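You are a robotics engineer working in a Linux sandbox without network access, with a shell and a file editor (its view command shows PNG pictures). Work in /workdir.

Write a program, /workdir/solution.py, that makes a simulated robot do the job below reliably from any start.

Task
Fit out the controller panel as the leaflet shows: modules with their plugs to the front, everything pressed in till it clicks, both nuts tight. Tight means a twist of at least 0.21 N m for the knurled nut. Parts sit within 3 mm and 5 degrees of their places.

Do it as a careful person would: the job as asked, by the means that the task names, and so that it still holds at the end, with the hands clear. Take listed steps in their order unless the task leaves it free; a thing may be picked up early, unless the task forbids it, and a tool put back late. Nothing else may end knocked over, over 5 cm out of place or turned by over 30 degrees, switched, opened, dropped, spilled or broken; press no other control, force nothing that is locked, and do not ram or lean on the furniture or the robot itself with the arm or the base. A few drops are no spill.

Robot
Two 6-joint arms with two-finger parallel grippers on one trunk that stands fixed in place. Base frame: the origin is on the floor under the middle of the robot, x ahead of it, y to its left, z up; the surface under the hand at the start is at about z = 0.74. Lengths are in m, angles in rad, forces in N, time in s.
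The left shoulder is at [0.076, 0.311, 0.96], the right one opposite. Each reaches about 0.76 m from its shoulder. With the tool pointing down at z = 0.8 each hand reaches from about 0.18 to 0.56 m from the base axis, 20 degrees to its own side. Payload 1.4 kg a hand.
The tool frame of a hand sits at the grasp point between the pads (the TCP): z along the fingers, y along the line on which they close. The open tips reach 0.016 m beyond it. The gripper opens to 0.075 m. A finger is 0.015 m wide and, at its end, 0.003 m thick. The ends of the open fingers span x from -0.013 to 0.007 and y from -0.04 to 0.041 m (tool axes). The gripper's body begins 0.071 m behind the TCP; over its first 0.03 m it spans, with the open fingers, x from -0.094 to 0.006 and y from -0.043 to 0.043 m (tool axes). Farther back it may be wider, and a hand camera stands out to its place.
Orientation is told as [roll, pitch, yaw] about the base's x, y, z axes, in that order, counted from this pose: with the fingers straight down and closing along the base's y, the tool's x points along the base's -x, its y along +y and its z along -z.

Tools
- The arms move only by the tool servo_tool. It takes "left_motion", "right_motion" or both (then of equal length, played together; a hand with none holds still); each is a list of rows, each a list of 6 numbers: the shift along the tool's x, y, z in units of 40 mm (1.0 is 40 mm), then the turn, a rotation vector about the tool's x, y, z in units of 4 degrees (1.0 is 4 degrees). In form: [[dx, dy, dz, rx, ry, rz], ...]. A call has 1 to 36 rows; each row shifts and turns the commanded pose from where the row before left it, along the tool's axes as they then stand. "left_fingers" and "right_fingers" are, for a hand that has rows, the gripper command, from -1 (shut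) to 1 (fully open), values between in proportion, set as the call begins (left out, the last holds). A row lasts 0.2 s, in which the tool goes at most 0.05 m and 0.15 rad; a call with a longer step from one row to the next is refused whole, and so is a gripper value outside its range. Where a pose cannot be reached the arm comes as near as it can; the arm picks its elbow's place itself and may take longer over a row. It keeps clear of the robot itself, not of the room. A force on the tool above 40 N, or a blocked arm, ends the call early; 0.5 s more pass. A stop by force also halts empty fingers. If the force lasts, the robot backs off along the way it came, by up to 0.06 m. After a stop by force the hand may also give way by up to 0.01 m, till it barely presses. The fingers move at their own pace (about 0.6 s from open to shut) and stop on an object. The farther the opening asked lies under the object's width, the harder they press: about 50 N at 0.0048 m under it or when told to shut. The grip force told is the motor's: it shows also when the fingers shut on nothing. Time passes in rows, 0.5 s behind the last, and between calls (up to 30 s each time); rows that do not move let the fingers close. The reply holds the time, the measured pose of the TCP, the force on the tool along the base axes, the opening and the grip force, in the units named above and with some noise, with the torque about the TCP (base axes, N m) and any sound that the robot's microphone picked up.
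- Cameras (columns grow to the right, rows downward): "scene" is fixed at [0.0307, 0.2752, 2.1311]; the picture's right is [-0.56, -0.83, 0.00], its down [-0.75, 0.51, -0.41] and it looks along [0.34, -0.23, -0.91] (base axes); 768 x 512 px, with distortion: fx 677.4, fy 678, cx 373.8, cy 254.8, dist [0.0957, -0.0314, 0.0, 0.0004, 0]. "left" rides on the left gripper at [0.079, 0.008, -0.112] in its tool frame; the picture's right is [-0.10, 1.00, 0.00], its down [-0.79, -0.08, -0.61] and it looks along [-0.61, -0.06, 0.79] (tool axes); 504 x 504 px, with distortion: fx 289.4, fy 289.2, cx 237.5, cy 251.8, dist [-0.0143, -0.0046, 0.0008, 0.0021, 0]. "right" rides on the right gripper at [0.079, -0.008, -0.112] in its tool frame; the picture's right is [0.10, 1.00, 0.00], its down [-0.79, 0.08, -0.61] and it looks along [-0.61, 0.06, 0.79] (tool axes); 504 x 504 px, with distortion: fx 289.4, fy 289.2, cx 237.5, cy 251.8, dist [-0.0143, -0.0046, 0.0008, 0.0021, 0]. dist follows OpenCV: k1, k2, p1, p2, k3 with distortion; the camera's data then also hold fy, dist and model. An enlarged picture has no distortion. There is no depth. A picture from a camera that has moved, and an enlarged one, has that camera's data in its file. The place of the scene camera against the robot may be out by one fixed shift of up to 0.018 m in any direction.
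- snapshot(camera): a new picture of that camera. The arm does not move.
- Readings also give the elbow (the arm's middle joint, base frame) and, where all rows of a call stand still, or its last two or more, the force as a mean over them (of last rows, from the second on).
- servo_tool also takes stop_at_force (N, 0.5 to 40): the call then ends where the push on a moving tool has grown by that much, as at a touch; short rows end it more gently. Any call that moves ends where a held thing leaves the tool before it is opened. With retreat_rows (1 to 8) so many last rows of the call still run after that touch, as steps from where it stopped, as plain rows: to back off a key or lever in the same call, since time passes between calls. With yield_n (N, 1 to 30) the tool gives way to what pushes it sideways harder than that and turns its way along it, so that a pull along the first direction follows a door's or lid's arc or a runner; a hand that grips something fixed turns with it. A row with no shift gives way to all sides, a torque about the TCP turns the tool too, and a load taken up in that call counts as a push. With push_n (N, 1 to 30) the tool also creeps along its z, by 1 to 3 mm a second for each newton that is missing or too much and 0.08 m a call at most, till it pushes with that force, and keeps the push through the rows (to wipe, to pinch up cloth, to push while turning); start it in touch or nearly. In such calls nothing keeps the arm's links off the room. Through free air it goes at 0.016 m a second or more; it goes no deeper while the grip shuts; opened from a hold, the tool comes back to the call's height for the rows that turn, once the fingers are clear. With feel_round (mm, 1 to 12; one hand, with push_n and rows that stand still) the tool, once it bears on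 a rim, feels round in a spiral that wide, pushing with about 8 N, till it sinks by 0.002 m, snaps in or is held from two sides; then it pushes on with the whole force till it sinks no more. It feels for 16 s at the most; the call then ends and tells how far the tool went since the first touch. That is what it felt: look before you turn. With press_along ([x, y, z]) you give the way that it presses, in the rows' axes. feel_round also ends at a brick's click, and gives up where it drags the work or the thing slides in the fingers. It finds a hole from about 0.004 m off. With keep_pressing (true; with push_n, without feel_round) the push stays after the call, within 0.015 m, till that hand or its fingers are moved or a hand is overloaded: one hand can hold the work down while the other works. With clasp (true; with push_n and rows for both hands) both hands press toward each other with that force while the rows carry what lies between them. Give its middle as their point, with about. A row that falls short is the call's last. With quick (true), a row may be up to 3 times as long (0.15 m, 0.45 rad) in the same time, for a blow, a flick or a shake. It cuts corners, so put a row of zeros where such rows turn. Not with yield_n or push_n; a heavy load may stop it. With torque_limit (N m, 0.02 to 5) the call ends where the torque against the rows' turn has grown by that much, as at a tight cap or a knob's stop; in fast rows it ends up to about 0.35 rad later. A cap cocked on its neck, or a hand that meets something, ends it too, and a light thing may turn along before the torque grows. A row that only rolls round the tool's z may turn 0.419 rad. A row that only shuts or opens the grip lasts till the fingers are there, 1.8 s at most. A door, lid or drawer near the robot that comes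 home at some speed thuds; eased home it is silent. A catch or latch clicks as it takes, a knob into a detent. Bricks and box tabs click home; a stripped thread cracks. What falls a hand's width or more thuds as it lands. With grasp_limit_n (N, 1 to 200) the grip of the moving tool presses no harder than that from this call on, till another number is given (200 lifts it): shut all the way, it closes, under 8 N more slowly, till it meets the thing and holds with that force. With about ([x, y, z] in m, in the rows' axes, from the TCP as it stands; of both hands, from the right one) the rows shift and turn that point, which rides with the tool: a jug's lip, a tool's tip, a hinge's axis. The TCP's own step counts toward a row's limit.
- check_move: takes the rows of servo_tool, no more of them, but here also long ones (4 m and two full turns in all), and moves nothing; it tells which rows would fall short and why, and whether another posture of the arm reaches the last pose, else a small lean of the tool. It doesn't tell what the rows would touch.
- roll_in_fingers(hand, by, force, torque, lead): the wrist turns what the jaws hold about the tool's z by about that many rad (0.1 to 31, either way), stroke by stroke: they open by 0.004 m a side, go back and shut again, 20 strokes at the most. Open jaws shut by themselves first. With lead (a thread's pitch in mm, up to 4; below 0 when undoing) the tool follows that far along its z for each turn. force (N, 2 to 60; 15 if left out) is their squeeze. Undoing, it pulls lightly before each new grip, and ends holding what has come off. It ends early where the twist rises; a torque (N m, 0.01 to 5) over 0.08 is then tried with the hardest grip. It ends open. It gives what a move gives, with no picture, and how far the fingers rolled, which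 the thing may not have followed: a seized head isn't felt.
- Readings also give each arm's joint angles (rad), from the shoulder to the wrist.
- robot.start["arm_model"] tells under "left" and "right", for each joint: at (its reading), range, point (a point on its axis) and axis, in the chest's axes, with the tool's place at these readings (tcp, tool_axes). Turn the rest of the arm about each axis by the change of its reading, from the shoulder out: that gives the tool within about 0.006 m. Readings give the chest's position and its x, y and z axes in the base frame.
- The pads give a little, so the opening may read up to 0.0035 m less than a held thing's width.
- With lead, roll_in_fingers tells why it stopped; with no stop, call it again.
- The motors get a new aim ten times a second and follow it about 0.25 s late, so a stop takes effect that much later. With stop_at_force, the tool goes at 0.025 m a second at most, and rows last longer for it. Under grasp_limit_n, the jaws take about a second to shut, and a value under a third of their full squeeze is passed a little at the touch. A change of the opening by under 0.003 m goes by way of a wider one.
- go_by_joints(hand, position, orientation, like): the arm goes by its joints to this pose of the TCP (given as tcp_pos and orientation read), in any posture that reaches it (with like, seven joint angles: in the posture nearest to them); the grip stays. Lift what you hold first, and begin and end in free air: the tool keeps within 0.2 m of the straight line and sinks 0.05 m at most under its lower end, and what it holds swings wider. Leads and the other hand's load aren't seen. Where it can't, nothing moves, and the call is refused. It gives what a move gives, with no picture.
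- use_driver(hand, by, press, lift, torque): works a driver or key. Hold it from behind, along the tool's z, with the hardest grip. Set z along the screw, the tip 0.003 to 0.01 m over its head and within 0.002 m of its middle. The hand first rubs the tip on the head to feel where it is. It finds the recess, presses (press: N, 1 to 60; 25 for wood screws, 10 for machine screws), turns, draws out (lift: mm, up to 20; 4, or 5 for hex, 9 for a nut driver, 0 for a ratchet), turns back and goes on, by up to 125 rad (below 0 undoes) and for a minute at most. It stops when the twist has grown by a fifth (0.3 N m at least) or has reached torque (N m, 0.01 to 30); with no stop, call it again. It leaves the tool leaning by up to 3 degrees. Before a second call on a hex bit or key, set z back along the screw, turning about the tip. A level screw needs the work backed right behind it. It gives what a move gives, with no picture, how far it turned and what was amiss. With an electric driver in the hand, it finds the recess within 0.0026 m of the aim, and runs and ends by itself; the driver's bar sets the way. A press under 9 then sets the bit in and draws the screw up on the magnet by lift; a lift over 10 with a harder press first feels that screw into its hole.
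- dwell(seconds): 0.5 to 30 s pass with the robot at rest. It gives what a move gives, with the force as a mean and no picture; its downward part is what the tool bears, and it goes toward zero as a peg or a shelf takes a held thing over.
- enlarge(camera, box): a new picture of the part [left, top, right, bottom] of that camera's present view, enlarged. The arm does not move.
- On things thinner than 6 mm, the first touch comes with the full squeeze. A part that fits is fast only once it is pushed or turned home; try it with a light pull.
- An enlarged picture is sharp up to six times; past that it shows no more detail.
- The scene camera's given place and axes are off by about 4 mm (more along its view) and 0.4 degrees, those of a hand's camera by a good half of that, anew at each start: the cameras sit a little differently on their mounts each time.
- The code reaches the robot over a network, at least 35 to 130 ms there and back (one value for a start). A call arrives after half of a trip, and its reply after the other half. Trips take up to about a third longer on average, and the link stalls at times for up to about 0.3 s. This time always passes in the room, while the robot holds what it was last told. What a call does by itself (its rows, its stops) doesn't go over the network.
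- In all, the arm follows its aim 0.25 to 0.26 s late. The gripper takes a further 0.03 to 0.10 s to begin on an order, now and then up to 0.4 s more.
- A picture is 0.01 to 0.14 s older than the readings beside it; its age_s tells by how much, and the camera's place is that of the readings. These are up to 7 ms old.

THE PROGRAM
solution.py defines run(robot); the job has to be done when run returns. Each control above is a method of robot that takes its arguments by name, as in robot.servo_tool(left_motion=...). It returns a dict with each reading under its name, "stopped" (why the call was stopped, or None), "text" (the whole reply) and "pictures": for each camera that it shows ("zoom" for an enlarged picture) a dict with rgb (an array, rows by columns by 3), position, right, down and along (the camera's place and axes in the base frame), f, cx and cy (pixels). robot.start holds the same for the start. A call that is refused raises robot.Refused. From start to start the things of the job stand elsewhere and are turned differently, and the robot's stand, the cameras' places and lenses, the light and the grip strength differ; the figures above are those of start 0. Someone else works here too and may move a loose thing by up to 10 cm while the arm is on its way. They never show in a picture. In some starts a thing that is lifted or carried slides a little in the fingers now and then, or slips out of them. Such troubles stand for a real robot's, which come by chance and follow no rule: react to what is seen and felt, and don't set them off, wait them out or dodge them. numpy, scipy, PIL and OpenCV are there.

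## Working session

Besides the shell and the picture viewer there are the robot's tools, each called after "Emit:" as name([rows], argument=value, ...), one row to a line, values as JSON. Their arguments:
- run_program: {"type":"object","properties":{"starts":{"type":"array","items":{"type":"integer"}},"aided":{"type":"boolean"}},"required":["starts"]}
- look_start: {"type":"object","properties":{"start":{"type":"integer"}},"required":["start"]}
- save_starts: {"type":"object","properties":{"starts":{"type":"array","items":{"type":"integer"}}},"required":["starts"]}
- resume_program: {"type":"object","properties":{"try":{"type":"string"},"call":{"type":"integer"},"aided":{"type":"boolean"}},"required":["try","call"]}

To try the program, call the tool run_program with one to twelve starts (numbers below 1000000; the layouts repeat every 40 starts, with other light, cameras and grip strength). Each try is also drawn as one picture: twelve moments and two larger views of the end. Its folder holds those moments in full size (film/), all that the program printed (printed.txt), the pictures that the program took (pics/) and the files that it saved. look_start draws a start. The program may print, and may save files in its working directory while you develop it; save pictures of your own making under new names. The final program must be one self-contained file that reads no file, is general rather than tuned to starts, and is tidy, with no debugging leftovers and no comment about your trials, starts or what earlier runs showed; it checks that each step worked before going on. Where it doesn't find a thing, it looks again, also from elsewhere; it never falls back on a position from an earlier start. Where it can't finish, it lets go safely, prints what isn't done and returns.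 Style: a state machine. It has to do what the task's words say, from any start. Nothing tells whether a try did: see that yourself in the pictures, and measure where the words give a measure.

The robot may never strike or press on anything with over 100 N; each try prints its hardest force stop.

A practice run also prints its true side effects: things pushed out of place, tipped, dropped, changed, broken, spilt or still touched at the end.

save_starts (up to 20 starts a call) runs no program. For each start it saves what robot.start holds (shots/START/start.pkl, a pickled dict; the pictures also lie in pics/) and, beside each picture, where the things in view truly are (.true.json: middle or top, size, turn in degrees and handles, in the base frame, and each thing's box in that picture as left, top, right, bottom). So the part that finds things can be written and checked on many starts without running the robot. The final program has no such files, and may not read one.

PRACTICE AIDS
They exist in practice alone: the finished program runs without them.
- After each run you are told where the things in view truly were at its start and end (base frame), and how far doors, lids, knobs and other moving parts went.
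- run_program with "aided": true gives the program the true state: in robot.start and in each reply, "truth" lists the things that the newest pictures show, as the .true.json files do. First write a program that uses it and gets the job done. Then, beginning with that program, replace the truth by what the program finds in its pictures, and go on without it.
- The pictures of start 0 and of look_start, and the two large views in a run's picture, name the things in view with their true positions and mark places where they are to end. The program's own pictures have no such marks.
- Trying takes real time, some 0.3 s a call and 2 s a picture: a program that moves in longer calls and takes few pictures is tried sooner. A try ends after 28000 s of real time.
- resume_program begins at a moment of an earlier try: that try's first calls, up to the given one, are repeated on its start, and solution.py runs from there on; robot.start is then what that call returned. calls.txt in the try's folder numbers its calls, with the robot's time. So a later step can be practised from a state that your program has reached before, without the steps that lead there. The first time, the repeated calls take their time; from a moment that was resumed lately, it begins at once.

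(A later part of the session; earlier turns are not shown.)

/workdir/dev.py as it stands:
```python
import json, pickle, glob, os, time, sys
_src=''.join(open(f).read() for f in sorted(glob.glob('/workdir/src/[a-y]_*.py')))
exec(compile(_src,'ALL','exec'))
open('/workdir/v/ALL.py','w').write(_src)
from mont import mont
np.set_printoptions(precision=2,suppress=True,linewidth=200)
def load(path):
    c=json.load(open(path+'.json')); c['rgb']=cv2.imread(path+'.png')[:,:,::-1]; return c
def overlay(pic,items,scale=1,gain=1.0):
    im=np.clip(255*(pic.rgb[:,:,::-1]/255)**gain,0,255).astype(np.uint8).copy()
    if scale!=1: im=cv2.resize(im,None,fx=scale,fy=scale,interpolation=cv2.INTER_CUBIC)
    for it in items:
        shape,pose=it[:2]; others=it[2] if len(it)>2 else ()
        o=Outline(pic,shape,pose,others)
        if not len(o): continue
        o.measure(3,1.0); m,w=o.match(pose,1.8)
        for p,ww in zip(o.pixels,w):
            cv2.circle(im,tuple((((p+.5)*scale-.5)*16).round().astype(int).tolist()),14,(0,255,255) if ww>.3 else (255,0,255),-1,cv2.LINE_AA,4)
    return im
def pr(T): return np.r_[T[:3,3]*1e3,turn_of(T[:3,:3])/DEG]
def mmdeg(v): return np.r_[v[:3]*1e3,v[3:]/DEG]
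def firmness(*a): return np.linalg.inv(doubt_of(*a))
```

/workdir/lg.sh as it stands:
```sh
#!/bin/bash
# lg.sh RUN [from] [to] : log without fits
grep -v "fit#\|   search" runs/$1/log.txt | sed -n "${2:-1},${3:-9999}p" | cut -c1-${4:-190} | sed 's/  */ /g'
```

View /workdir/v/a.png

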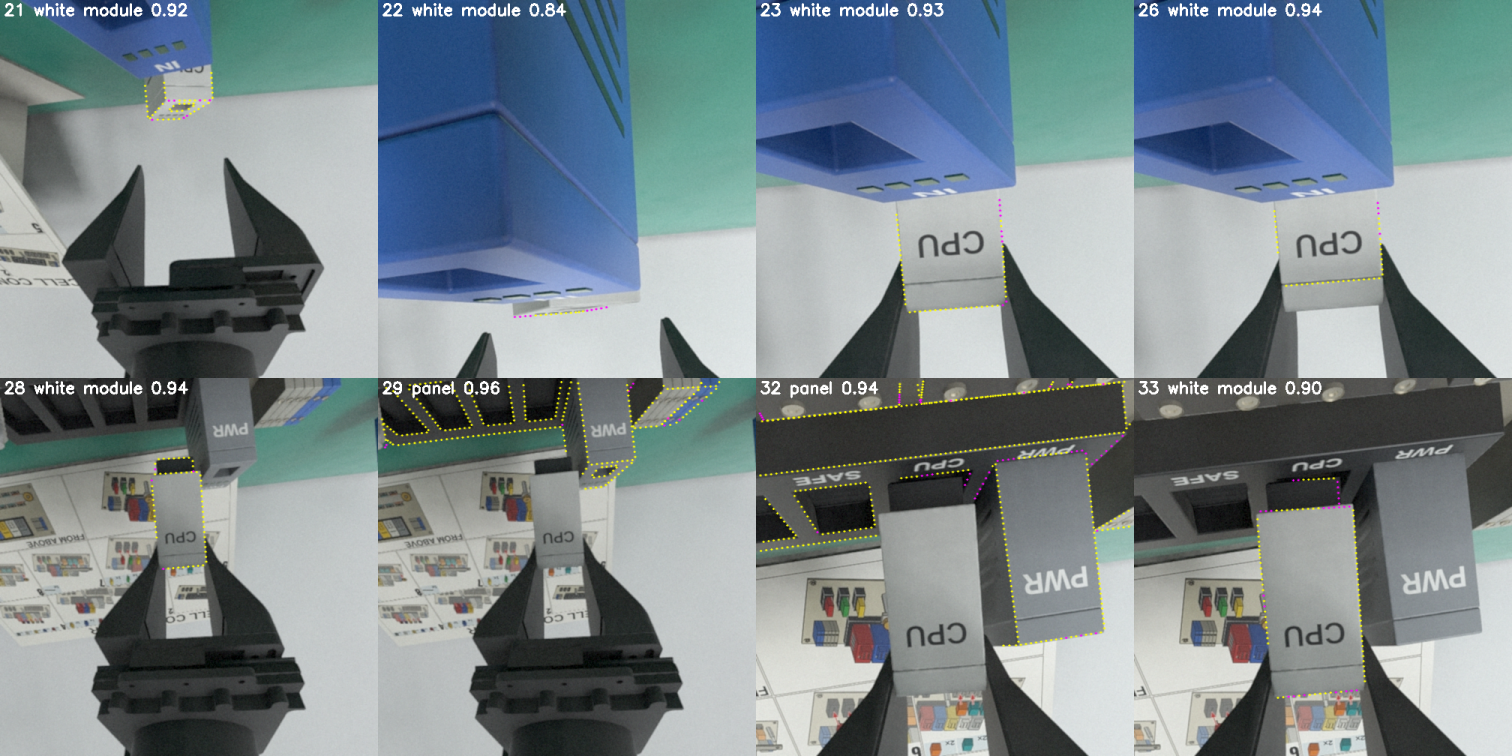

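```bash
cd /workdir; ./lg.sh 010_start5 8 999 150 | grep -v "== adjust\|== land\|in place\|== choose\|== carry" | head -120
```

```text
[26 46s] == plan orange relay
[27 51s] left lean 40 from -72 to -90 tip [-0. -2. 20.] skew 0 seat dz 0 cost 0.7
[27 51s] == approach orange relay
[29 57s] == pick orange relay
[35 64s] opening 27.1 hold vs plan [-0. 1.1 0.5 -3.3 0.3 -0.3]
[35 64s] left lean 37 to -90 tip [-0. -4. 19.] skew 0 seat dz 0 cost 0.2
[35 64s] == hover orange relay
[41 73s] miss [-0.3 -4.3 1.7 -0.5 -0.3 -0.3] F [ 3.2 -0.1 6.3]
[43 76s] miss [-0.3 0.5 0.3 0.2 0.2 -0.2] F [-4.3 1.1 4.3]
[43 76s] == push orange relay
[47 82s] read [-3. 3.9 -3. 0.7 0.9 0.2] hardest 18.2
[49 87s] miss [-0.2 0.6 -2.8 0.4 0.1 -0.4] F [1.6 0.6 3.5]
[49 87s] == push orange relay
[52 93s] >> servo_tool None heard: snap
[52 93s] read [-3.2 3. -3. 0.4 0.9 0.3] hardest 18.5
[52 93s] == let_go orange relay
[55 97s] == check orange relay
[56 97s] off seat [-0.1 0.6 2.5 0.1 -0.2 0.5]
[56 97s] == press orange relay
[63 111s] == check orange relay
[64 111s] off seat [-1.1 1. 3.2 -1.6 -1. 1. ]
[64 111s] == press orange relay
[71 126s] == check orange relay
[72 126s] off seat [-1.3 -0.7 2.7 0.9 -0.1 0.6]
[72 126s] == press orange relay
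[79 141s] == check orange relay
[80 141s] off seat [-1.2 0.9 3.1 -1.6 -0.8 0.7]
[80 141s] == press orange relay
[87 156s] == check orange relay
[88 156s] off seat [-1.3 -0.7 2.6 0.9 -0. 0.5]
[88 156s] == press orange relay
[95 171s] == check orange relay
[96 171s] off seat [-1.2 0.9 3.1 -1.5 -0.5 0.5]
[96 171s] == press orange relay
[103 183s] == check orange relay
[104 183s] off seat [-1.2 0.9 3. -1.4 -0.5 0.8]
[104 183s] == press orange relay
[111 196s] == check orange relay
[112 196s] off seat [-1.1 0.9 3.2 -1.6 -1. 0.9]
[112 196s] == press orange relay
[119 208s] == finish orange relay
[119 208s] !!!! GIVING UP on orange relay
[121 211s] == plan teal relay
[121 211s] left lean 35 from -105 to -90 tip [ 0. 3. 20.] skew 0 seat dz 0 cost 0.9
[121 211s] == approach teal relay
[123 215s] == pick teal relay
[129 222s] opening 27.1 hold vs plan [ 0.4 -2. 0.8 2. -0.8 -0.7]
[129 222s] left lean 33 to -90 tip [-0. 6. 19.] skew 0 seat dz 0 cost 0.2
[129 222s] == hover teal relay
[135 230s] miss [ 0.6 -4.7 0.7 -0.4 -0.1 -0.2] F [ 0.8 -0.7 6.3]
[137 234s] miss [ 0.7 2.4 -0.4 -0.1 -0.1 -0.1] F [ 0.6 -0.6 4.9]
[139 237s] miss [ 0.7 -0.5 0.8 0.1 -0.2 0.3] F [ 1.6 -1.2 4.6]
[139 237s] == push teal relay
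[143 243s] read [-2.9 2.9 -0.2 1.3 0.8 0.5] hardest 18.1
[145 247s] miss [-0.4 -2.2 0.8 -0.3 0.2 0. ] F [0.4 0.1 5.9]
[147 251s] miss [ 0. 3.4 -0.9 -0. -0.1 0.1] F [-3.4 0.6 6.1]
[149 254s] miss [-0.3 -1.2 0.9 0.3 -0.1 -0. ] F [0.3 0.4 5.9]
[149 254s] == push teal relay
[153 260s] read [-4.5 2.5 -0.4 1.9 1.4 0.3] hardest 17.9
[155 264s] miss [-2.9 -0.8 0.8 0.1 0.5 -0. ] F [-3. 0.5 5.7]
[157 268s] miss [-0.8 2.1 -0.5 -0. 0.2 -0.2] F [-1.1 0.3 5.3]
[157 268s] == push teal relay
[158 270s] >> servo_tool None heard: snap
[158 270s] read [-4. 5.9 -4.8 3. 1.1 0.1] hardest 18.3
[158 270s] == let_go teal relay
[161 274s] == check teal relay
[162 274s] off seat [ 0.1 0.9 1.5 0.2 -0.1 0.7]
[162 274s] == fitted teal relay
[162 274s] == plan teal relay
[163 280s] right lean 45 from 90 to 90 tip [ 0. 3. 20.] skew 0 seat dz 0 cost 0.8
[163 280s] == approach teal relay
[165 286s] == look_around teal relay
[167 291s] red plug None | teal relay [ 347. -246. 740. -0. 0. 46.]
[167 291s] == plan teal relay
[167 291s] right lean 45 from -44 to 90 tip [-0. -3. 20.] skew 0 seat dz 0 cost 0.8
[167 291s] == approach teal relay
[169 296s] == pick teal relay
[175 303s] opening 27.1 hold vs plan [-0.1 0.9 -0.1 -4.1 0.2 0.3]
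[175 303s] right lean 41 to 90 tip [ 0. -5. 20.] skew 0 seat dz 0 cost 1.3
[175 303s] == hover teal relay
[181 314s] miss [ 3.4 0.3 1.2 0.8 -0.6 -0. ] F [5.3 2. 5.7]
[183 318s] miss [ 0.5 -0.7 -0.2 0. -0. 0.2] F [7.4 2.9 6.3]
[183 318s] == push teal relay
[184 320s] >> servo_tool None heard: snap
[184 320s] read [-3.8 -1.4 -2.2 0.5 1.9 0.2] hardest 14.3
[184 320s] == let_go teal relay
[187 324s] == check teal relay
[188 324s] off seat [-0.4 -0.9 4.2 3.7 0.5 -0.1]
[188 324s] == press teal relay
[195 339s] == check teal relay
[196 339s] off seat [-0.7 -0.4 1.3 -0.1 -0.9 -0.9]
[196 339s] == press teal relay
[203 351s] == check teal relay
[204 351s] off seat [-0.7 -0.2 1.3 -0.1 -0.9 -1. ]
[204 351s] == fitted teal relay
[204 351s] == plan orange relay
[204 351s] right lean 40 from 92 to 90 tip [ 0. 2. 20.] skew 0 seat dz 0 cost 0.7
[204 351s] == approach orange relay
[206 356s] == pick orange relay
[212 363s] opening 27.1 hold vs plan [ 0.1 -1.5 0.8 1.2 -0. 0.1]
[212 363s] right lean 39 to 90 tip [-0. 3. 19.] skew 0 seat dz 0 cost 0.2
[212 363s] == hover orange relay
[218 373s] miss [ 0.5 -0.7 -0.2 0. -0. 0.2] F [-3.1 -1.6 4.7]
[218 373s] == back_off orange relay
[220 377s] == hover orange relay
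[226 384s] miss [ 0.1 -2.1 -0.5 -0. 0.5 -0.2] F [5.8 1.2 4.9]
[228 388s] miss [ 1.4 -2.1 0.5 0.1 -0.2 -0. ] F [-6.5 -3.5 3.2]
[230 391s] miss [ 0.7 -1.6 0.5 -0.5 -0.4 -0.1] F [-7.5 -5.6 5. ]
[230 391s] == push orange relay
[231 393s] >> servo_tool None heard: snap
[231 393s] read [-5.1 -1.2 -3.6 0.1 0.9 -0.2] hardest 15.2
[231 393s] == let_go orange relay
[234 397s] == check orange relay
[235 397s] off seat [-0.1 -1. 2.2 1.6 0.3 0.1]
[235 397s] == press orange relay
[242 412s] == check orange relay
[243 412s] off seat [-0.9 -0.3 1.5 0.1 -1. -0.8]
[243 412s] == press orange relay
[250 425s] == check orange relay
[251 425s] off seat [-1. -0.3 1.4 0.1 -1.1 -0.8]
```

```bash
cd /workdir; grep "^\[\(56\|64\|72\|162\|188\|196\|218\|235\) " runs/010_start5/log.txt | grep fit# | cut -c1-150 | sed 's/  */ /g'
```

```text
[56 97s] fit#27 panel 0.96/700 d [ 0.2 -0.4 0.9 0.1 -0. 0. ] prior [2.3 2. 1.7 0.3 0.5 0.4] post [0. 0.1 0.1 0. 0. 0. ] 0.1s
[56 97s] fit#28 orange relay 0.91/113 d [-0.1 0.6 1.5 0.1 -0.2 0.5] prior [1. 1. 4. 2. 2. 2.] post [0.2 0.3 0.3 0.5 0.3 0.5] 0.0s
[64 111s] fit#30 panel 0.97/700 d [ 0.3 -1.2 0.3 -0.2 -0.3 -0.1] prior [1.5 1.6 1.2 0.2 0.3 0.3] post [0.1 0.1 0.1 0.1 0. 0. ] 0.1s
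[64 111s] fit#31 orange relay 0.81/204 d [-1.1 0.9 2.2 -1.6 -1. 1. ] prior [1. 1. 4. 2. 2. 2.] post [0.2 0.2 0.4 0.3 0.3 0.3] 0.0s
[72 126s] fit#33 panel 0.98/602 d [ 1.2 2.6 1. 0.3 -0.3 0.1] prior [1.5 1.8 1.2 0.3 0.3 0.3] post [0.1 0. 0.1 0.1 0.1 0. ] 0.1s
[72 126s] fit#34 orange relay 0.89/197 d [-1.3 -0.7 1.7 0.9 -0.1 0.6] prior [1. 1. 4. 2. 2. 2.] post [0.2 0.1 0.4 0.3 0.3 0.3] 0.0s
[162 274s] fit#85 panel 0.96/664 d [-1.3 -0.5 -0.1 0.1 0.1 -0.1] prior [2.4 2.1 1.9 0.4 0.5 0.4] post [0. 0.1 0.1 0. 0. 0. ] 0.1s
[162 274s] fit#86 teal relay 1.00/58 d [ 0.1 0.9 0.5 0.2 -0.1 0.7] prior [1. 1. 4. 2. 2. 2.] post [0.4 0.7 0.3 0.4 0.6 0.7] 0.0s
[188 324s] fit#100 panel 0.92/560 d [ 0.6 -0.1 2. -0. -0.1 0. ] prior [2.8 3.1 2.2 0.3 0.4 0.4] post [0. 0.1 0.1 0. 0. 0. ] 0.1s
[188 324s] fit#101 teal relay 0.68/131 d [-0.4 -0.9 3.2 3.7 0.5 -0.1] prior [1. 1. 4. 2. 2. 2.] post [0.2 0.4 0.2 0.7 0.3 0.7] 0.2s
[196 339s] fit#103 panel 0.93/698 d [ 0.4 0. 1.6 -0.1 -0.3 -0. ] prior [1.8 2. 1.4 0.3 0.3 0.3] post [0.1 0. 0.1 0. 0. 0. ] 0.1s
[196 339s] fit#104 teal relay 0.94/201 d [-0.7 -0.4 0.3 -0.1 -0.9 -0.9] prior [1. 1. 4. 2. 2. 2.] post [0.3 0.1 0.2 0.3 0.3 0.3] 0.0s
[218 373s] fit#115 panel 0.89/559 d [-3. 2.7 -1.7 -0.1 0.2 0.3] prior [2. 2. 2. 0.6 0.6 0.6] post [0. 0.1 0.1 0. 0. 0. ] 0.7s
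[218 373s] fit#116 orange relay 0.52/117 d [ 0. -0.1 0. 0.1 0.7 0.1] prior [0.8 1. 1. 1. 1.2 1.2] post [0.1 0.4 0.2 0.7 0.3 0.9] 0.2s
[218 373s] fit#117 orange relay 0.53/116 d [ 0.1 -0.7 0. 2.9 0.8 0.1] prior [0.8 5. 5. 8. 1.2 1.2] post [0.1 0.6 0.3 1.2 0.3 0.9] 0.2s
[235 397s] fit#128 panel 0.91/665 d [-1.1 1.1 1.3 0.1 0.1 0.2] prior [1.8 1.6 1.5 0.3 0.3 0.3] post [0. 0.1 0.1 0. 0. 0. ] 0.1s
[235 397s] fit#129 orange relay 0.76/114 d [-0.1 -0.9 1.2 1.6 0.3 0.1] prior [1. 1. 4. 2. 2. 2.] post [0.2 0.3 0.3 0.6 0.2 0.6] 0.2s
```

```bash
cd /workdir; python ov.py 010_start5 28 31 34 86 101 104 116 129
```

```text
(no output)
```

View /workdir/v/a.png

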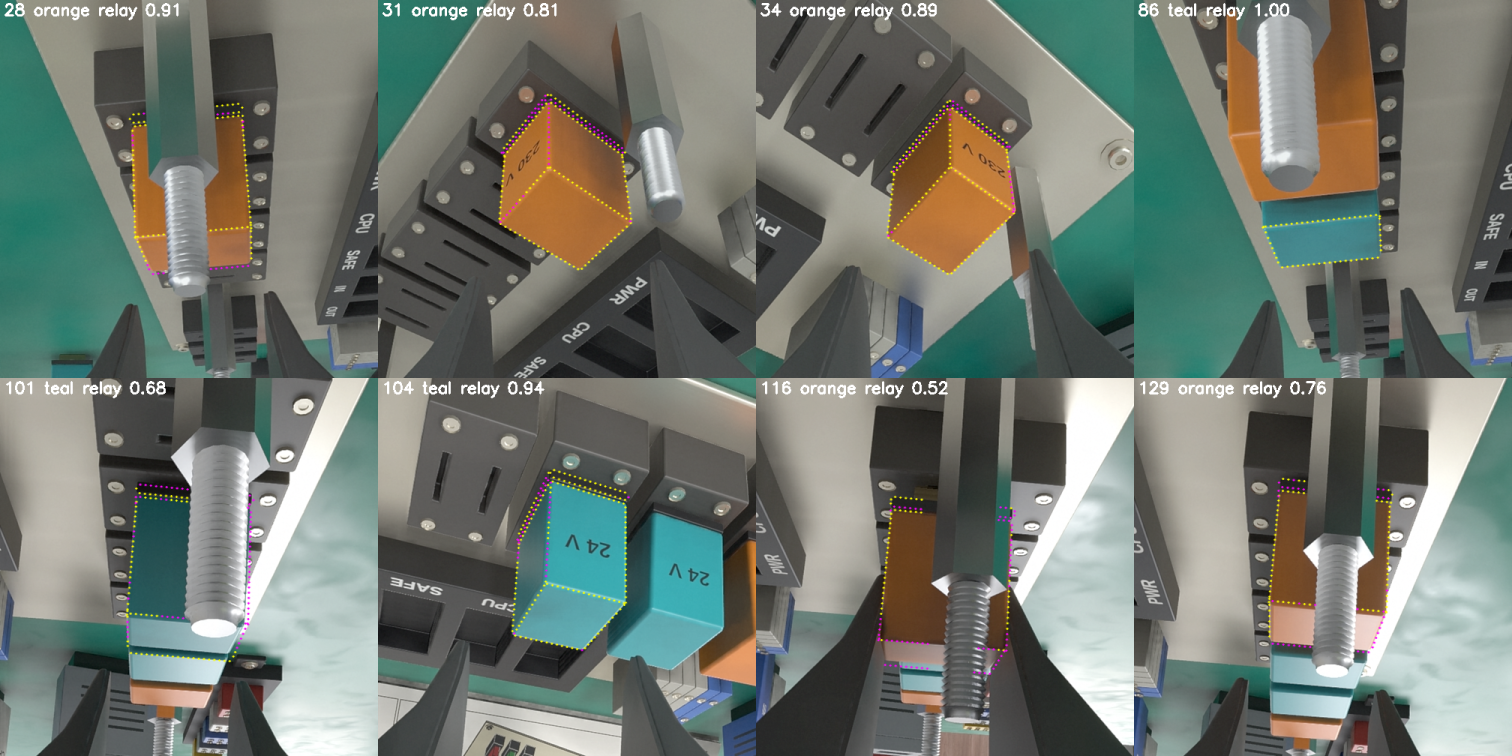

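```bash
cd /workdir; for s in 6 10; do echo "#### $s"; ./lg.sh 010_start$s 2 2 2000 | tr '|' '\n' | grep "bar\|nut" | tr '\n' '|'; echo; ./lg.sh 010_start$s 8 999 170 | grep -v "== adjust\|== land\|in place\|== choose\|== carry\|== tour" | head -58; done
```

```text
#### 6
 steel bar [ 643. -226. 744. -2. -3. 90.] | brass nut [ 553. -304. 740. -0. -0. 9.] | brass nut [ 594. -378. 740. -0. 0. 9.]|
[24 46s] == plan steel bar
[24 46s] right lean 50 from 60 to 90 tip [1. 0. 2.] skew 30 seat dz 0 cost 6.5
[24 46s] == approach steel bar
[26 51s] == pick steel bar
[33 59s] opening 21.1 hold vs plan [ 5.8 0.1 1.9 -0.3 -0.7 0.1]
[33 59s] right lean 49 to 90 tip [-5. -0. -0.] skew 0 seat dz 0 cost 0.6
[33 59s] == hover steel bar
[39 69s] miss [ 2.7 -0.7 1.5 0.1 -0.7 -0.2] F [-4.7 -3.4 4. ]
[41 72s] miss [-0.7 -1.1 -7.3 -0.6 -0.1 0.1] F [2. 0.7 0.7]
[41 72s] == push steel bar
[43 74s] read [-1.1 -0.4 -2.1 -0.3 0.3 0.2] hardest 14.5
[43 74s] == let_go steel bar
[46 79s] == check steel bar
[47 79s] off seat [-1. -0.9 0.5 -0.3 0.3 0. ]
[47 79s] == fitted steel bar
[47 79s] == plan brass nut
[47 79s] right lean 20 from 84 to 75 tip [-1. -4. 2.] skew 0 stand [360. 0. 740. 0. 0. 0.] cost 4.3
[47 79s] == approach brass nut
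[49 85s] == pick brass nut
[55 92s] opening 26.5 hold vs plan [ 0.1 1.8 1.7 0.5 0.1 -0.5]
[55 92s] NONE
[55 92s] == finish brass nut
[55 92s] !!!! GIVING UP on brass nut
[57 96s] == plan brass nut
[57 96s] right lean 40 from 54 to 75 tip [-0. -0. 1.] skew 0 seat dz 16 cost 0.9
[57 96s] == approach brass nut
[59 99s] == pick brass nut
[65 106s] opening 26.5 hold vs plan [ 5.6 6.2 -0.6 -0.9 1.1 0. ]
[65 106s] right lean 41 to 75 tip [-6. -7. 2.] skew 0 seat dz 16 cost 0.0
[65 106s] == hover brass nut
[71 115s] miss [ 1.4 -2.3 -3. -0.2 0. -0.2] F [2.2 0. 5.6]
[71 115s] == start_thread brass nut
[79 131s] == screw brass nut
[83 141s] stroke open 7.4 grip 13.2 head -21.6 tcp [-5.8 2.2 32. ] lag [ 2.9 28.7 -22.4 28. 8. 18.9] W [32.8 33. 5.9] [-807. 991. -491.] T [ 1. 9. 14.] 
[89 154s] >> servo_tool stopped in row 8 (right hand): the held thing left the tool; the commanded pose is now the measured one stopped in row 8 (right hand): the held
[89 154s] stroke open 0.0 grip 5.3 head 39.8 tcp [-6.6 -5.7 33.9] lag [0. 0. 0. 0. 0. 0.] W [-0. -0. -0.] [-0. 0. -0.] T [ 4. -2. -5.] F [-3.6 -1.5 -0.4]
[95 167s] stroke open 0.0 grip 20.3 head -21.9 tcp [-4.6 1.8 35.1] lag [ 5.2 29.2 -11.3 18.6 8.4 14.1] W [23.5 24.2 3.1] [-600. 710. -350.] T [7. 3. 9.] F [
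[101 180s] stroke open 0.0 grip 44.9 head -21.7 tcp [-4.5 0.9 35.7] lag [ 6.1 28.7 -7.8 14.3 7.7 19.6] W [20.3 21.3 2.1] [-526. 609. -312.] T [3. 0. 6.] F [-7.2 
[107 192s] >> servo_tool stopped in row 3 (right hand): the torque grew by the amount asked; the commanded pose is now the measured one stopped in row 3 (right hand): 
[107 192s] stroke open 7.4 grip 46.4 head 71.7 tcp [-1.5 -7.7 30.9] lag [0. 0. 0. 0. 0. 0.] W [-0. -0. -0.] [-0. 0. -0.] T [ -1. -4. -26.] F [-6.8 -2.7 -2.8]
[110 195s] == finish brass nut
[110 195s] !!!! GIVING UP on brass nut
[112 198s] == finish brass nut
#### 10
 steel bar [745. -80. 745. 16. 14. 87.] | brass nut [ 546. -338. 740. -0. 0. -3.] | brass nut [ 535. -387. 740. -0. -0. -1.]|
[26 43s] == plan steel bar
[26 43s] NONE
[26 43s] == find steel bar
[34 49s] steel bar [746. -80. 744. 17. 14. 87.]
[34 49s] steel bar [746. -80. 744. 17. 14. 87.]
[34 49s] == plan steel bar
[34 49s] NONE
[34 49s] == find steel bar
[41 49s] steel bar [746. -81. 744. 17. 14. 87.]
[41 49s] steel bar [746. -81. 744. 17. 14. 87.]
[41 49s] == plan steel bar
[41 49s] NONE
[41 49s] == find steel bar
[48 49s] steel bar [746. -80. 744. 17. 14. 87.]
[48 49s] steel bar [746. -80. 744. 17. 14. 87.]
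[48 49s] == plan steel bar
[48 49s] NONE
[48 49s] == find steel bar
[55 49s] steel bar [746. -80. 744. 16. 14. 87.]
[55 49s] steel bar [746. -80. 744. 16. 14. 87.]
[55 49s] == plan steel bar
[55 49s] NONE
[55 49s] == find steel bar
[62 49s] steel bar [746. -80. 744. 16. 14. 87.]
[62 49s] steel bar [746. -80. 744. 16. 14. 87.]
[62 49s] == plan steel bar
[62 49s] NONE
[62 49s] == find steel bar
[69 49s] steel bar [746. -80. 744. 16. 14. 87.]
[69 49s] steel bar [746. -80. 744. 16. 14. 87.]
[69 49s] == plan steel bar
[69 49s] NONE
[69 49s] == find steel bar
[76 49s] steel bar [746. -80. 744. 16. 14. 87.]
[76 49s] steel bar [746. -80. 744. 16. 14. 87.]
[76 49s] == plan steel bar
[76 49s] NONE
[76 49s] == find steel bar
[83 49s] steel bar [746. -80. 744. 16. 14. 87.]
[83 49s] == finish steel bar
[83 49s] !!!! GIVING UP on steel bar
[85 85s] == plan brass nut
[85 85s] right lean 55 from 57 to 90 tip [1. 2. 1.] skew 0 seat dz 16 cost 3.1
[85 85s] == approach brass nut
[87 91s] == pick brass nut
[95 100s] opening 24.9 hold vs plan [ 5.6 3.1 3.8 -1.7 0.1 -0.8]
[95 100s] NONE
[95 100s] == finish brass nut
[95 100s] !!!! GIVING UP on brass nut
[97 104s] == plan brass nut
[97 104s] right lean 35 from 74 to 75 tip [-0. -1. 2.] skew 0 seat dz 16 cost 0.8
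[97 104s] == approach brass nut
[99 107s] == pick brass nut
[105 117s] opening 26.4 hold vs plan [ 1.1 3.9 0.9 0.8 -0.4 -0.2]
[105 117s] right lean 34 to 75 tip [-1. -5. 1.] skew 0 seat dz 16 cost 0.2
[105 117s] == hover brass nut
[111 126s] miss [-0.8 -1. 1.6 0.2 -0.1 -0. ] F [-2.4 -1.3 4.8]
[111 126s] == start_thread brass nut
```

```bash
cd /workdir; for s in 2 7; do echo "#### $s"; ./lg.sh 010_start$s 8 999 130 | grep -v "== adjust\|== land\|in place\|== choose\|== carry\|== tour" | head -62; done; grep "fit#" runs/010_start6/log.txt | tail -24| cut -c1-75 | sed 's/  */ /g'
```

```text
#### 2
[26 41s] == plan steel bar
[26 41s] right lean 50 from 63 to 90 tip [1. 0. 2.] skew 30 seat dz 0 cost 6.6
[26 41s] == approach steel bar
[28 46s] == pick steel bar
[34 52s] opening 21.1 hold vs plan [-1.4 -1.4 1. 0.3 1.7 1.1]
[34 52s] right lean 52 to 89 tip [2. 1. 1.] skew 0 seat dz 0 cost 0.0
[34 52s] == hover steel bar
[40 62s] miss [ 2.3 -1.9 1.5 0. -0.4 -0.1] F [ 2.8 -0.8 6.3]
[42 65s] miss [ 0.7 0.4 1.7 0.2 -0.3 0.1] F [-5.3 -2.3 3.6]
[42 65s] == push steel bar
[46 70s] read [-1.5 7.8 21.4 -0.5 -0.6 -0. ] hardest 13.6
[48 74s] miss [ 1.2 1.7 3.8 0.7 -0.3 0.3] F [2.6 0.4 4.5]
[50 77s] miss [-2.2 -2.9 -3.1 -1.1 0.7 -0.3] F [-2.4 -1.7 2.9]
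[50 77s] == push steel bar
[54 83s] read [-2.7 2.6 9.9 -2.5 -0.4 -0.5] hardest 13.3
[56 88s] miss [-2.2 -2.9 -3.1 -1.1 0.7 -0.3] F [3.6 0.7 2. ]
[56 88s] == back_off steel bar
[58 90s] == hover steel bar
[64 97s] miss [ 4.1 -0.2 5.6 0.8 -1.1 0.4] F [-2.9 -1.1 3.7]
[66 101s] miss [-0.5 0.8 5.7 0.4 0.1 0.2] F [-4.1 -2.9 4.5]
[66 101s] == push steel bar
[70 106s] read [ 1.1 6.6 24.3 1.4 -0.7 0. ] hardest 12.7
[72 110s] miss [-1.2 -2.9 -1.8 -0.9 0.9 -0.5] F [5.6 2.6 3.6]
[72 110s] == push steel bar
[74 113s] read [-1. 1.8 -0. 1.1 -0.1 -1.1] hardest 12.6
[74 113s] == let_go steel bar
[77 118s] == check steel bar
[78 118s] off seat [-0.3 0.1 0.2 0.1 -0.5 -0. ]
[78 118s] == fitted steel bar
[78 118s] == plan brass nut
[79 124s] left lean 55 from -58 to -5 tip [ 2. -2. 1.] skew 0 seat dz 16 cost 2.6
[79 124s] == approach brass nut
[81 131s] == look_around brass nut
[83 135s] brass nut [ 426. -292. 740. -0. -0. 0.]
[83 135s] == plan brass nut
[84 142s] right lean 20 from 45 to 45 tip [-3. -3. 2.] skew 0 stand [360. 0. 740. 0. 0. 0.] cost 4.3
[84 142s] == approach brass nut
[86 146s] == pick brass nut
[92 153s] opening 25.2 hold vs plan [ 1.4 2.6 -4.7 -1.4 1.9 -0.5]
[92 153s] right lean 22 to 46 tip [-4. -6. 6.] skew 0 stand [360. 0. 740. 0. 0. 0.] cost 0.3
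[92 153s] == set_down brass nut
[99 166s] == plan brass nut
[100 171s] left lean 20 from -0 to 0 tip [-4. 0. 2.] skew 0 seat dz 16 cost 0.3
[100 171s] == approach brass nut
[102 176s] == pick brass nut
[108 182s] opening 25.2 hold vs plan [ 0.3 -0.1 1.2 -0.2 -0.6 -0.2]
[108 182s] left lean 19 to 0 tip [-4. 0. 0.] skew 0 seat dz 16 cost 0.2
[108 182s] == hover brass nut
[114 191s] miss [ 0.4 -0.2 0.5 -0. -0.5 -0.3] F [ 2. -1.5 7.9]
[114 191s] == start_thread brass nut
[122 208s] == screw brass nut
[126 219s] stroke open 7.4 grip 11.0 head -89.3 tcp [-0.4 5.5 30. ] lag [ -0.5 16.6 -14. 18.7 -21.4 -13.9] W [16.6 -3.7 
[132 235s] stroke open 0.0 grip 8.4 head -89.8 tcp [-4.1 1.4 34.3] lag [ -6.4 24.7 -11.2 1.2 -8.2 -11. ] W [17.3 -3.1 0
[138 251s] stroke open 0.0 grip 20.4 head -89.7 tcp [-4.3 1.2 34.2] lag [ -6. 19.7 -2.2 -7.4 -5.9 -12.5] W [ 9. -1. -
[144 267s] stroke open 0.2 grip 0.2 head -89.6 tcp [-3.3 1.8 34.2] lag [ -7.4 27.7 -17. 10. -14.9 -15.6] W [22.6 -4.1 1
[150 283s] stroke open 0.0 grip 11.0 head -89.7 tcp [-3.9 0.9 34.5] lag [ -8. 22.6 -6.6 -1.1 -10.6 -15. ] W [13.4 -1.7 -
[153 289s] == finish brass nut
[153 289s] !!!! GIVING UP on brass nut
[155 292s] == plan brass nut
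[156 295s] right lean 35 from 5 to 80 tip [-1. 0. 2.] skew 0 seat dz 16 cost 0.8
[156 295s] == approach brass nut
[158 300s] == pick brass nut
#### 7
[29 42s] == plan steel bar
[29 42s] right lean 55 from 62 to 90 tip [2. 0. 1.] skew 30 seat dz 0 cost 6.3
[29 42s] == approach steel bar
[31 47s] == pick steel bar
[38 55s] opening 21.1 hold vs plan [ 1.4 0.2 6.5 1.6 0.8 -0.4]
[38 55s] right lean 56 to 91 tip [ 0. -0. -5.] skew 0 seat dz 0 cost 0.0
[38 55s] == hover steel bar
[44 64s] miss [ -1. -1.5 -11.7 -0. 0.1 0.2] F [ 4.5 2.6 -0.1]
[44 64s] == push steel bar
[46 67s] read [-2. -0.3 -2.4 0.2 -0.1 -0. ] hardest 11.7
[46 67s] == let_go steel bar
[49 71s] == check steel bar
[50 71s] off seat [-0.4 -0.3 0.2 0.1 0.6 -0.1]
[50 71s] == fitted steel bar
[50 71s] == plan brass nut
[50 71s] right lean 20 from 49 to 60 tip [-2. -3. 2.] skew 0 stand [ 360. -120. 740. 0. 0. 0.] cost 4.3
[50 71s] == approach brass nut
[52 78s] == pick brass nut
[59 86s] opening 26.4 hold vs plan [ 0.3 0.7 1.6 0.2 0.1 -0.4]
[59 86s] NONE
[59 86s] == finish brass nut
[59 86s] !!!! GIVING UP on brass nut
[61 90s] == plan brass nut
[61 90s] right lean 35 from -12 to 80 tip [-1. 0. 2.] skew 0 seat dz 16 cost 1.0
[61 90s] == approach brass nut
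[63 95s] == pick brass nut
[69 101s] opening 26.6 hold vs plan [-1.5 -0.3 3.9 0.2 3. -0. ]
[69 101s] right lean 38 to 70 tip [ 0. 0. -2.] skew 0 seat dz 16 cost 0.2
[69 101s] == hover brass nut
[75 111s] miss [ 0.1 -1.4 -5.1 -0.2 0.4 0.3] F [3.6 2.3 3.3]
[75 111s] == start_thread brass nut
[83 127s] == screw brass nut
[87 135s] stroke open 26.0 grip 12.3 head -29.8 tcp [-7.3 3.4 24. ] lag [ 1.8 13.3 1.8 12.2 16.1 -1.3] W [ 4. 4.8 -0.7] [
[93 150s] stroke open 26.8 grip 14.5 head -29.4 tcp [-5.4 2.2 24.3] lag [ 4. 25.8 -23.8 40.4 11.1 13.1] W [26.7 29.6 
[99 163s] stroke open 27.5 grip 9.8 head -29.5 tcp [-5.4 2. 25. ] lag [ 4.5 24.5 -15.9 31.2 12.2 11.6] W [20.8 23.3 2
[105 177s] stroke open 27.3 grip 14.6 head -29.7 tcp [-5.8 2.5 22. ] lag [ 5.8 10.7 4.9 14.5 19.5 4.6] W [ 0.3 2. -1.2] 
[111 191s] stroke open 25.6 grip 8.3 head -29.4 tcp [-7.2 3.3 26.1] lag [ 1.7 21.3 1.1 9.8 15.7 7.9] W [ 7.2 8.3 -1.1] [
[117 205s] stroke open 26.3 grip 13.7 head -29.7 tcp [-4. 1.3 28.1] lag [ 5.6 22.6 3.6 13.3 6.3 9.2] W [ 5.7 7.6 -1.6] 
[123 219s] stroke open 26.9 grip 14.0 head -30.0 tcp [-4.5 0.2 27.7] lag [ 6.5 13.7 22.6 -8.1 6.1 4.8] W [-12.6 -11.7 -5.
[129 234s] stroke open 27.5 grip 8.2 head -29.5 tcp [-4.1 1.5 30.1] lag [ 4. 15.7 29.7 -11.3 2.5 13.4] W [-17.1 -16.8
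[135 248s] stroke open 26.7 grip 12.7 head -29.9 tcp [-4.9 2. 23.4] lag [ 6.4 7.2 24.4 -4.1 15.4 3.3] W [-16.4 -15.4 -5.
[141 262s] stroke open 25.5 grip 12.0 head -29.6 tcp [-4.2 1.1 24.9] lag [ 6.4 14.9 15.3 3.5 9.1 11.5] W [-6.2 -4.6 -3.9] 
[147 275s] stroke open 26.1 grip 12.3 head -29.5 tcp [-4.8 2.1 24.4] lag [ 4.4 18. 8.7 9.4 9.4 10.5] W [ 0.2 1.7 -2.5] 
[153 290s] stroke open 25.3 grip 14.9 head -29.1 tcp [-6.2 1.9 28.4] lag [ 4. 21.4 21.8 -11.6 13.8 17.6] W [-9. -8.1 
[159 304s] stroke open 26.5 grip 12.9 head -29.7 tcp [-5.2 1.5 23.7] lag [ 5.6 11.7 22.6 -6. 12. 6.8] W [-13.2 -12.3 -5.
[165 318s] stroke open 27.1 grip 14.1 head -29.5 tcp [-4.3 1.2 25.4] lag [ 7.4 12.7 27.7 -9.6 13.7 14.1] W [-17. -15.6 -6.
[171 332s] stroke open 27.5 grip 7.5 head -29.5 tcp [-4.6 1.3 24. ] lag [ 6.6 23.8 2.9 11.6 12.7 13.3] W [ 6.3 8.5 -1.7] [
[177 347s] stroke open 25.5 grip 9.4 head -29.2 tcp [-6. 1.1 24.9] lag [ 6.3 28.4 0.2 6.9 17. 17.3] W [ 9.8 12. -1.6] [
[183 362s] stroke open 27.3 grip 12.0 head -29.3 tcp [-5. 1.7 23. ] lag [ 5.3 17.7 13.3 2.5 12.2 15.1] W [-3.6 -2.1 -3.7] 
[189 377s] stroke open 27.4 grip 10.8 head -29.1 tcp [-4.5 0.8 22. ] lag [ 6.9 21.5 2. 14.5 11.7 21.9] W [ 6. 8.6 -1.3] 
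[195 392s] stroke open 27.4 grip 10.3 head -29.1 tcp [-4.5 1.5 21.8] lag [ 8.4 16.3 13.3 6.7 20.3 22.6] W [-4.5 -1.9 -3.4] 
[201 408s] >> servo_tool stopped in row 17 (right hand): the held thing left the tool; the commanded pose is now the measured o
[201 408s] stroke open 11.2 grip 0.2 head -15.1 tcp [-24.4 5.5 13.3] lag [0. 0. 0. 0. 0. 0.] W [-0. -0. -0.] [-0. 0. -0.]
[207 423s] stroke open 27.5 grip 12.3 head -29.2 tcp [-4.9 0.7 19.6] lag [ 8.1 29.4 -23. 35.8 17.1 21.1] W [26.3 30. 
[210 428s] cpu 6s
[210 428s] == finish brass nut
[210 428s] !!!! GIVING UP on brass nut
[212 431s] == finish brass nut
[51 87s] fit#28 brass nut 0.60/137 d [ 0.8 -0.1 1.4 0.3 -0.1 3.5] pri
[55 92s] fit#29 brass nut 0.57/100 d [-0.3 0.3 -0.2 0.4 0.3 -0.5] pri
[59 99s] fit#30 brass nut 0.71/51 d [-0.1 -1.7 -1.3 0.2 -0.1 0.3] prio
[61 101s] fit#31 brass nut 0.56/131 d [ 0.2 -0.5 0.9 0.6 -0.3 -0.7] pr
[65 106s] fit#32 brass nut 0.70/88 d [ 4.5 6.7 -0.5 -1.1 1. 0. ] pri
[67 110s] fit#33 brass nut 0.84/33 d [ 0. 0.5 -0.3 0.2 0.1 0.1] pri
[67 110s] fit#34 panel 0.94/546 d [-0.4 0.1 0.5 -0. 0.1 0.2] prior 
[69 112s] fit#35 panel 0.97/700 d [ 0. -0.2 0.7 -0.2 -0.1 0.1] prior 
[69 112s] fit#36 brass nut 0.81/66 d [ 0.2 1.4 -0.1 -0.1 0.1 0.1] pri
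[71 115s] fit#37 panel 0.96/678 d [-2.4 2.2 -0.4 -0. 0. 0.2] prior 
[71 115s] fit#38 brass nut 0.81/83 d [ 0.3 1.1 -0.4 0.2 -0. -0.1] pri
[78 129s] fit#39 panel 0.96/516 d [ 0.6 0.3 -0. 0.2 -0.1 -0.1] prior 
[80 131s] fit#40 panel 0.95/601 d [-0.3 0.1 0. -0.2 0. -0. ] prior 
[80 131s] fit#41 brass nut 0.03/110 d [-0.3 0.1 2.3 -0.1 -0.1 0. ] pr
[86 146s] fit#42 panel 0.94/612 d [ 0. -0.1 -0.5 0. 0. 0. ] prior 
[86 146s] fit#43 brass nut 0.03/113 d [ 0.1 0.1 0.7 -0. -0. -0. ] pr
[92 158s] fit#44 panel 0.96/611 d [-0.1 -0. 0.9 -0. -0. -0. ] prior 
[92 158s] fit#45 brass nut 0.03/114 d [-0.2 -0.1 -0.7 0. -0. 0. ] pr
[98 172s] fit#46 panel 0.95/608 d [ 0.1 0.4 -0.7 -0. -0. 0.1] prior 
[98 172s] fit#47 brass nut 0.04/114 d [ 0. -0. -0.2 0. 0.1 0. ] pr
[104 186s] fit#48 panel 0.95/603 d [-0.1 -0.1 0.2 0. -0. -0. ] prior
[104 186s] fit#49 brass nut 0.04/112 d [-0.2 0.2 3. -0.1 -0.1 -0. ] p
[110 195s] fit#50 panel 0.96/616 d [ 0.2 -0.2 0.6 0. -0. 0. ] prior
[110 195s] fit#51 brass nut 0.02/114 d [-0. 0.1 1.9 -0.1 -0. 0. ] p
```

```bash
cd /workdir; python ov.py 010_start6 28 29 32 36 38 c78 41 s.6 n5 010_start7 c84 c90 c96 c102 c114 c126 c144 c168; grep "fit#" runs/010_start7/log.txt | grep nut | tail -26| cut -c1-75 | sed 's/  */ /g'
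```

```text
[69 101s] fit#31 brass nut 0.75/97 d [-1.7 -0. 2.4 0.8 2.9 -0. ] pri
[71 106s] fit#32 brass nut 0.83/36 d [ 0.2 0.3 -0.3 -0.1 -0.1 -0. ] pri
[73 107s] fit#35 brass nut 0.79/73 d [-0.1 -0.2 0.2 0.2 -0. 0. ] pri
[75 111s] fit#37 brass nut 0.72/97 d [-0.1 -0. 0.2 -1.2 0.3 0.1] pri
[84 127s] fit#40 brass nut 0.75/118 d [ 0. -0. -0.9 -1.6 0.1 -0. ] pr
[90 141s] fit#42 brass nut 0.71/122 d [ 0.1 -0.2 -0.3 -1.5 -0.1 0.1] pr
[96 155s] fit#44 brass nut 0.69/121 d [ 0. 0. -0.5 -1.5 0.2 -0.1] pr
[102 168s] fit#46 brass nut 0.71/123 d [ 0.1 -0.2 -0.7 -1.4 0.1 0.1] p
[108 182s] fit#48 brass nut 0.70/125 d [ 0. 0. -0.4 -1.5 -0. -0. ] p
[114 197s] fit#50 brass nut 0.72/125 d [ 0.1 -0.1 -0.2 -1.5 -0.1 0.1] p
[120 210s] fit#52 brass nut 0.69/127 d [ 0.1 -0.1 -0.4 -1.5 -0.1 0. ] p
[126 225s] fit#54 brass nut 0.69/127 d [ 0.1 -0. -0.8 -1.5 -0.1 0. ] p
[132 239s] fit#56 brass nut 0.69/127 d [ 0. 0. -0.4 -1.5 0.2 -0.1] p
[138 253s] fit#58 brass nut 0.68/127 d [ 0.1 -0.2 -0.3 -1.5 -0.1 0.1] p
[144 267s] fit#60 brass nut 0.70/127 d [ 0.1 -0.1 -0.5 -1.5 -0. 0.1] p
[150 281s] fit#62 brass nut 0.70/127 d [ 0.1 -0.1 -0.4 -1.5 -0.1 0.1] p
[156 295s] fit#64 brass nut 0.69/126 d [ 0.1 -0.2 -0.2 -1.6 0.1 0.1] p
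[162 309s] fit#66 brass nut 0.69/127 d [ 0. -0.2 -0.5 -1.6 0.1 0. ] p
[168 324s] fit#68 brass nut 0.68/127 d [ 0.1 -0.1 -0.6 -1.6 -0.1 0.1] p
[174 338s] fit#70 brass nut 0.69/121 d [ 0.1 -0.3 -0.3 -1.7 0.1 0. ] p
[180 352s] fit#72 brass nut 0.70/118 d [ 0.1 0.1 -0.5 -1.7 -0. 0.1] p
[186 367s] fit#74 brass nut 0.72/118 d [ 0.1 -0.3 0. -1.7 -0.3 0.1] p
[192 382s] fit#76 brass nut 0.72/118 d [ 0.1 -0.2 -0.1 -1.7 -0.2 0. ] p
[198 398s] fit#78 brass nut 0.72/116 d [ 0.1 -0.2 0.1 -1.7 -0.3 0. ] p
[204 413s] fit#80 brass nut 0.69/115 d [ 0. -0.1 -0.1 -1.7 0.1 0. ] p
[210 428s] fit#82 brass nut 0.70/113 d [ 0. -0.1 -0.1 -1.6 -0.2 0.1] p
```

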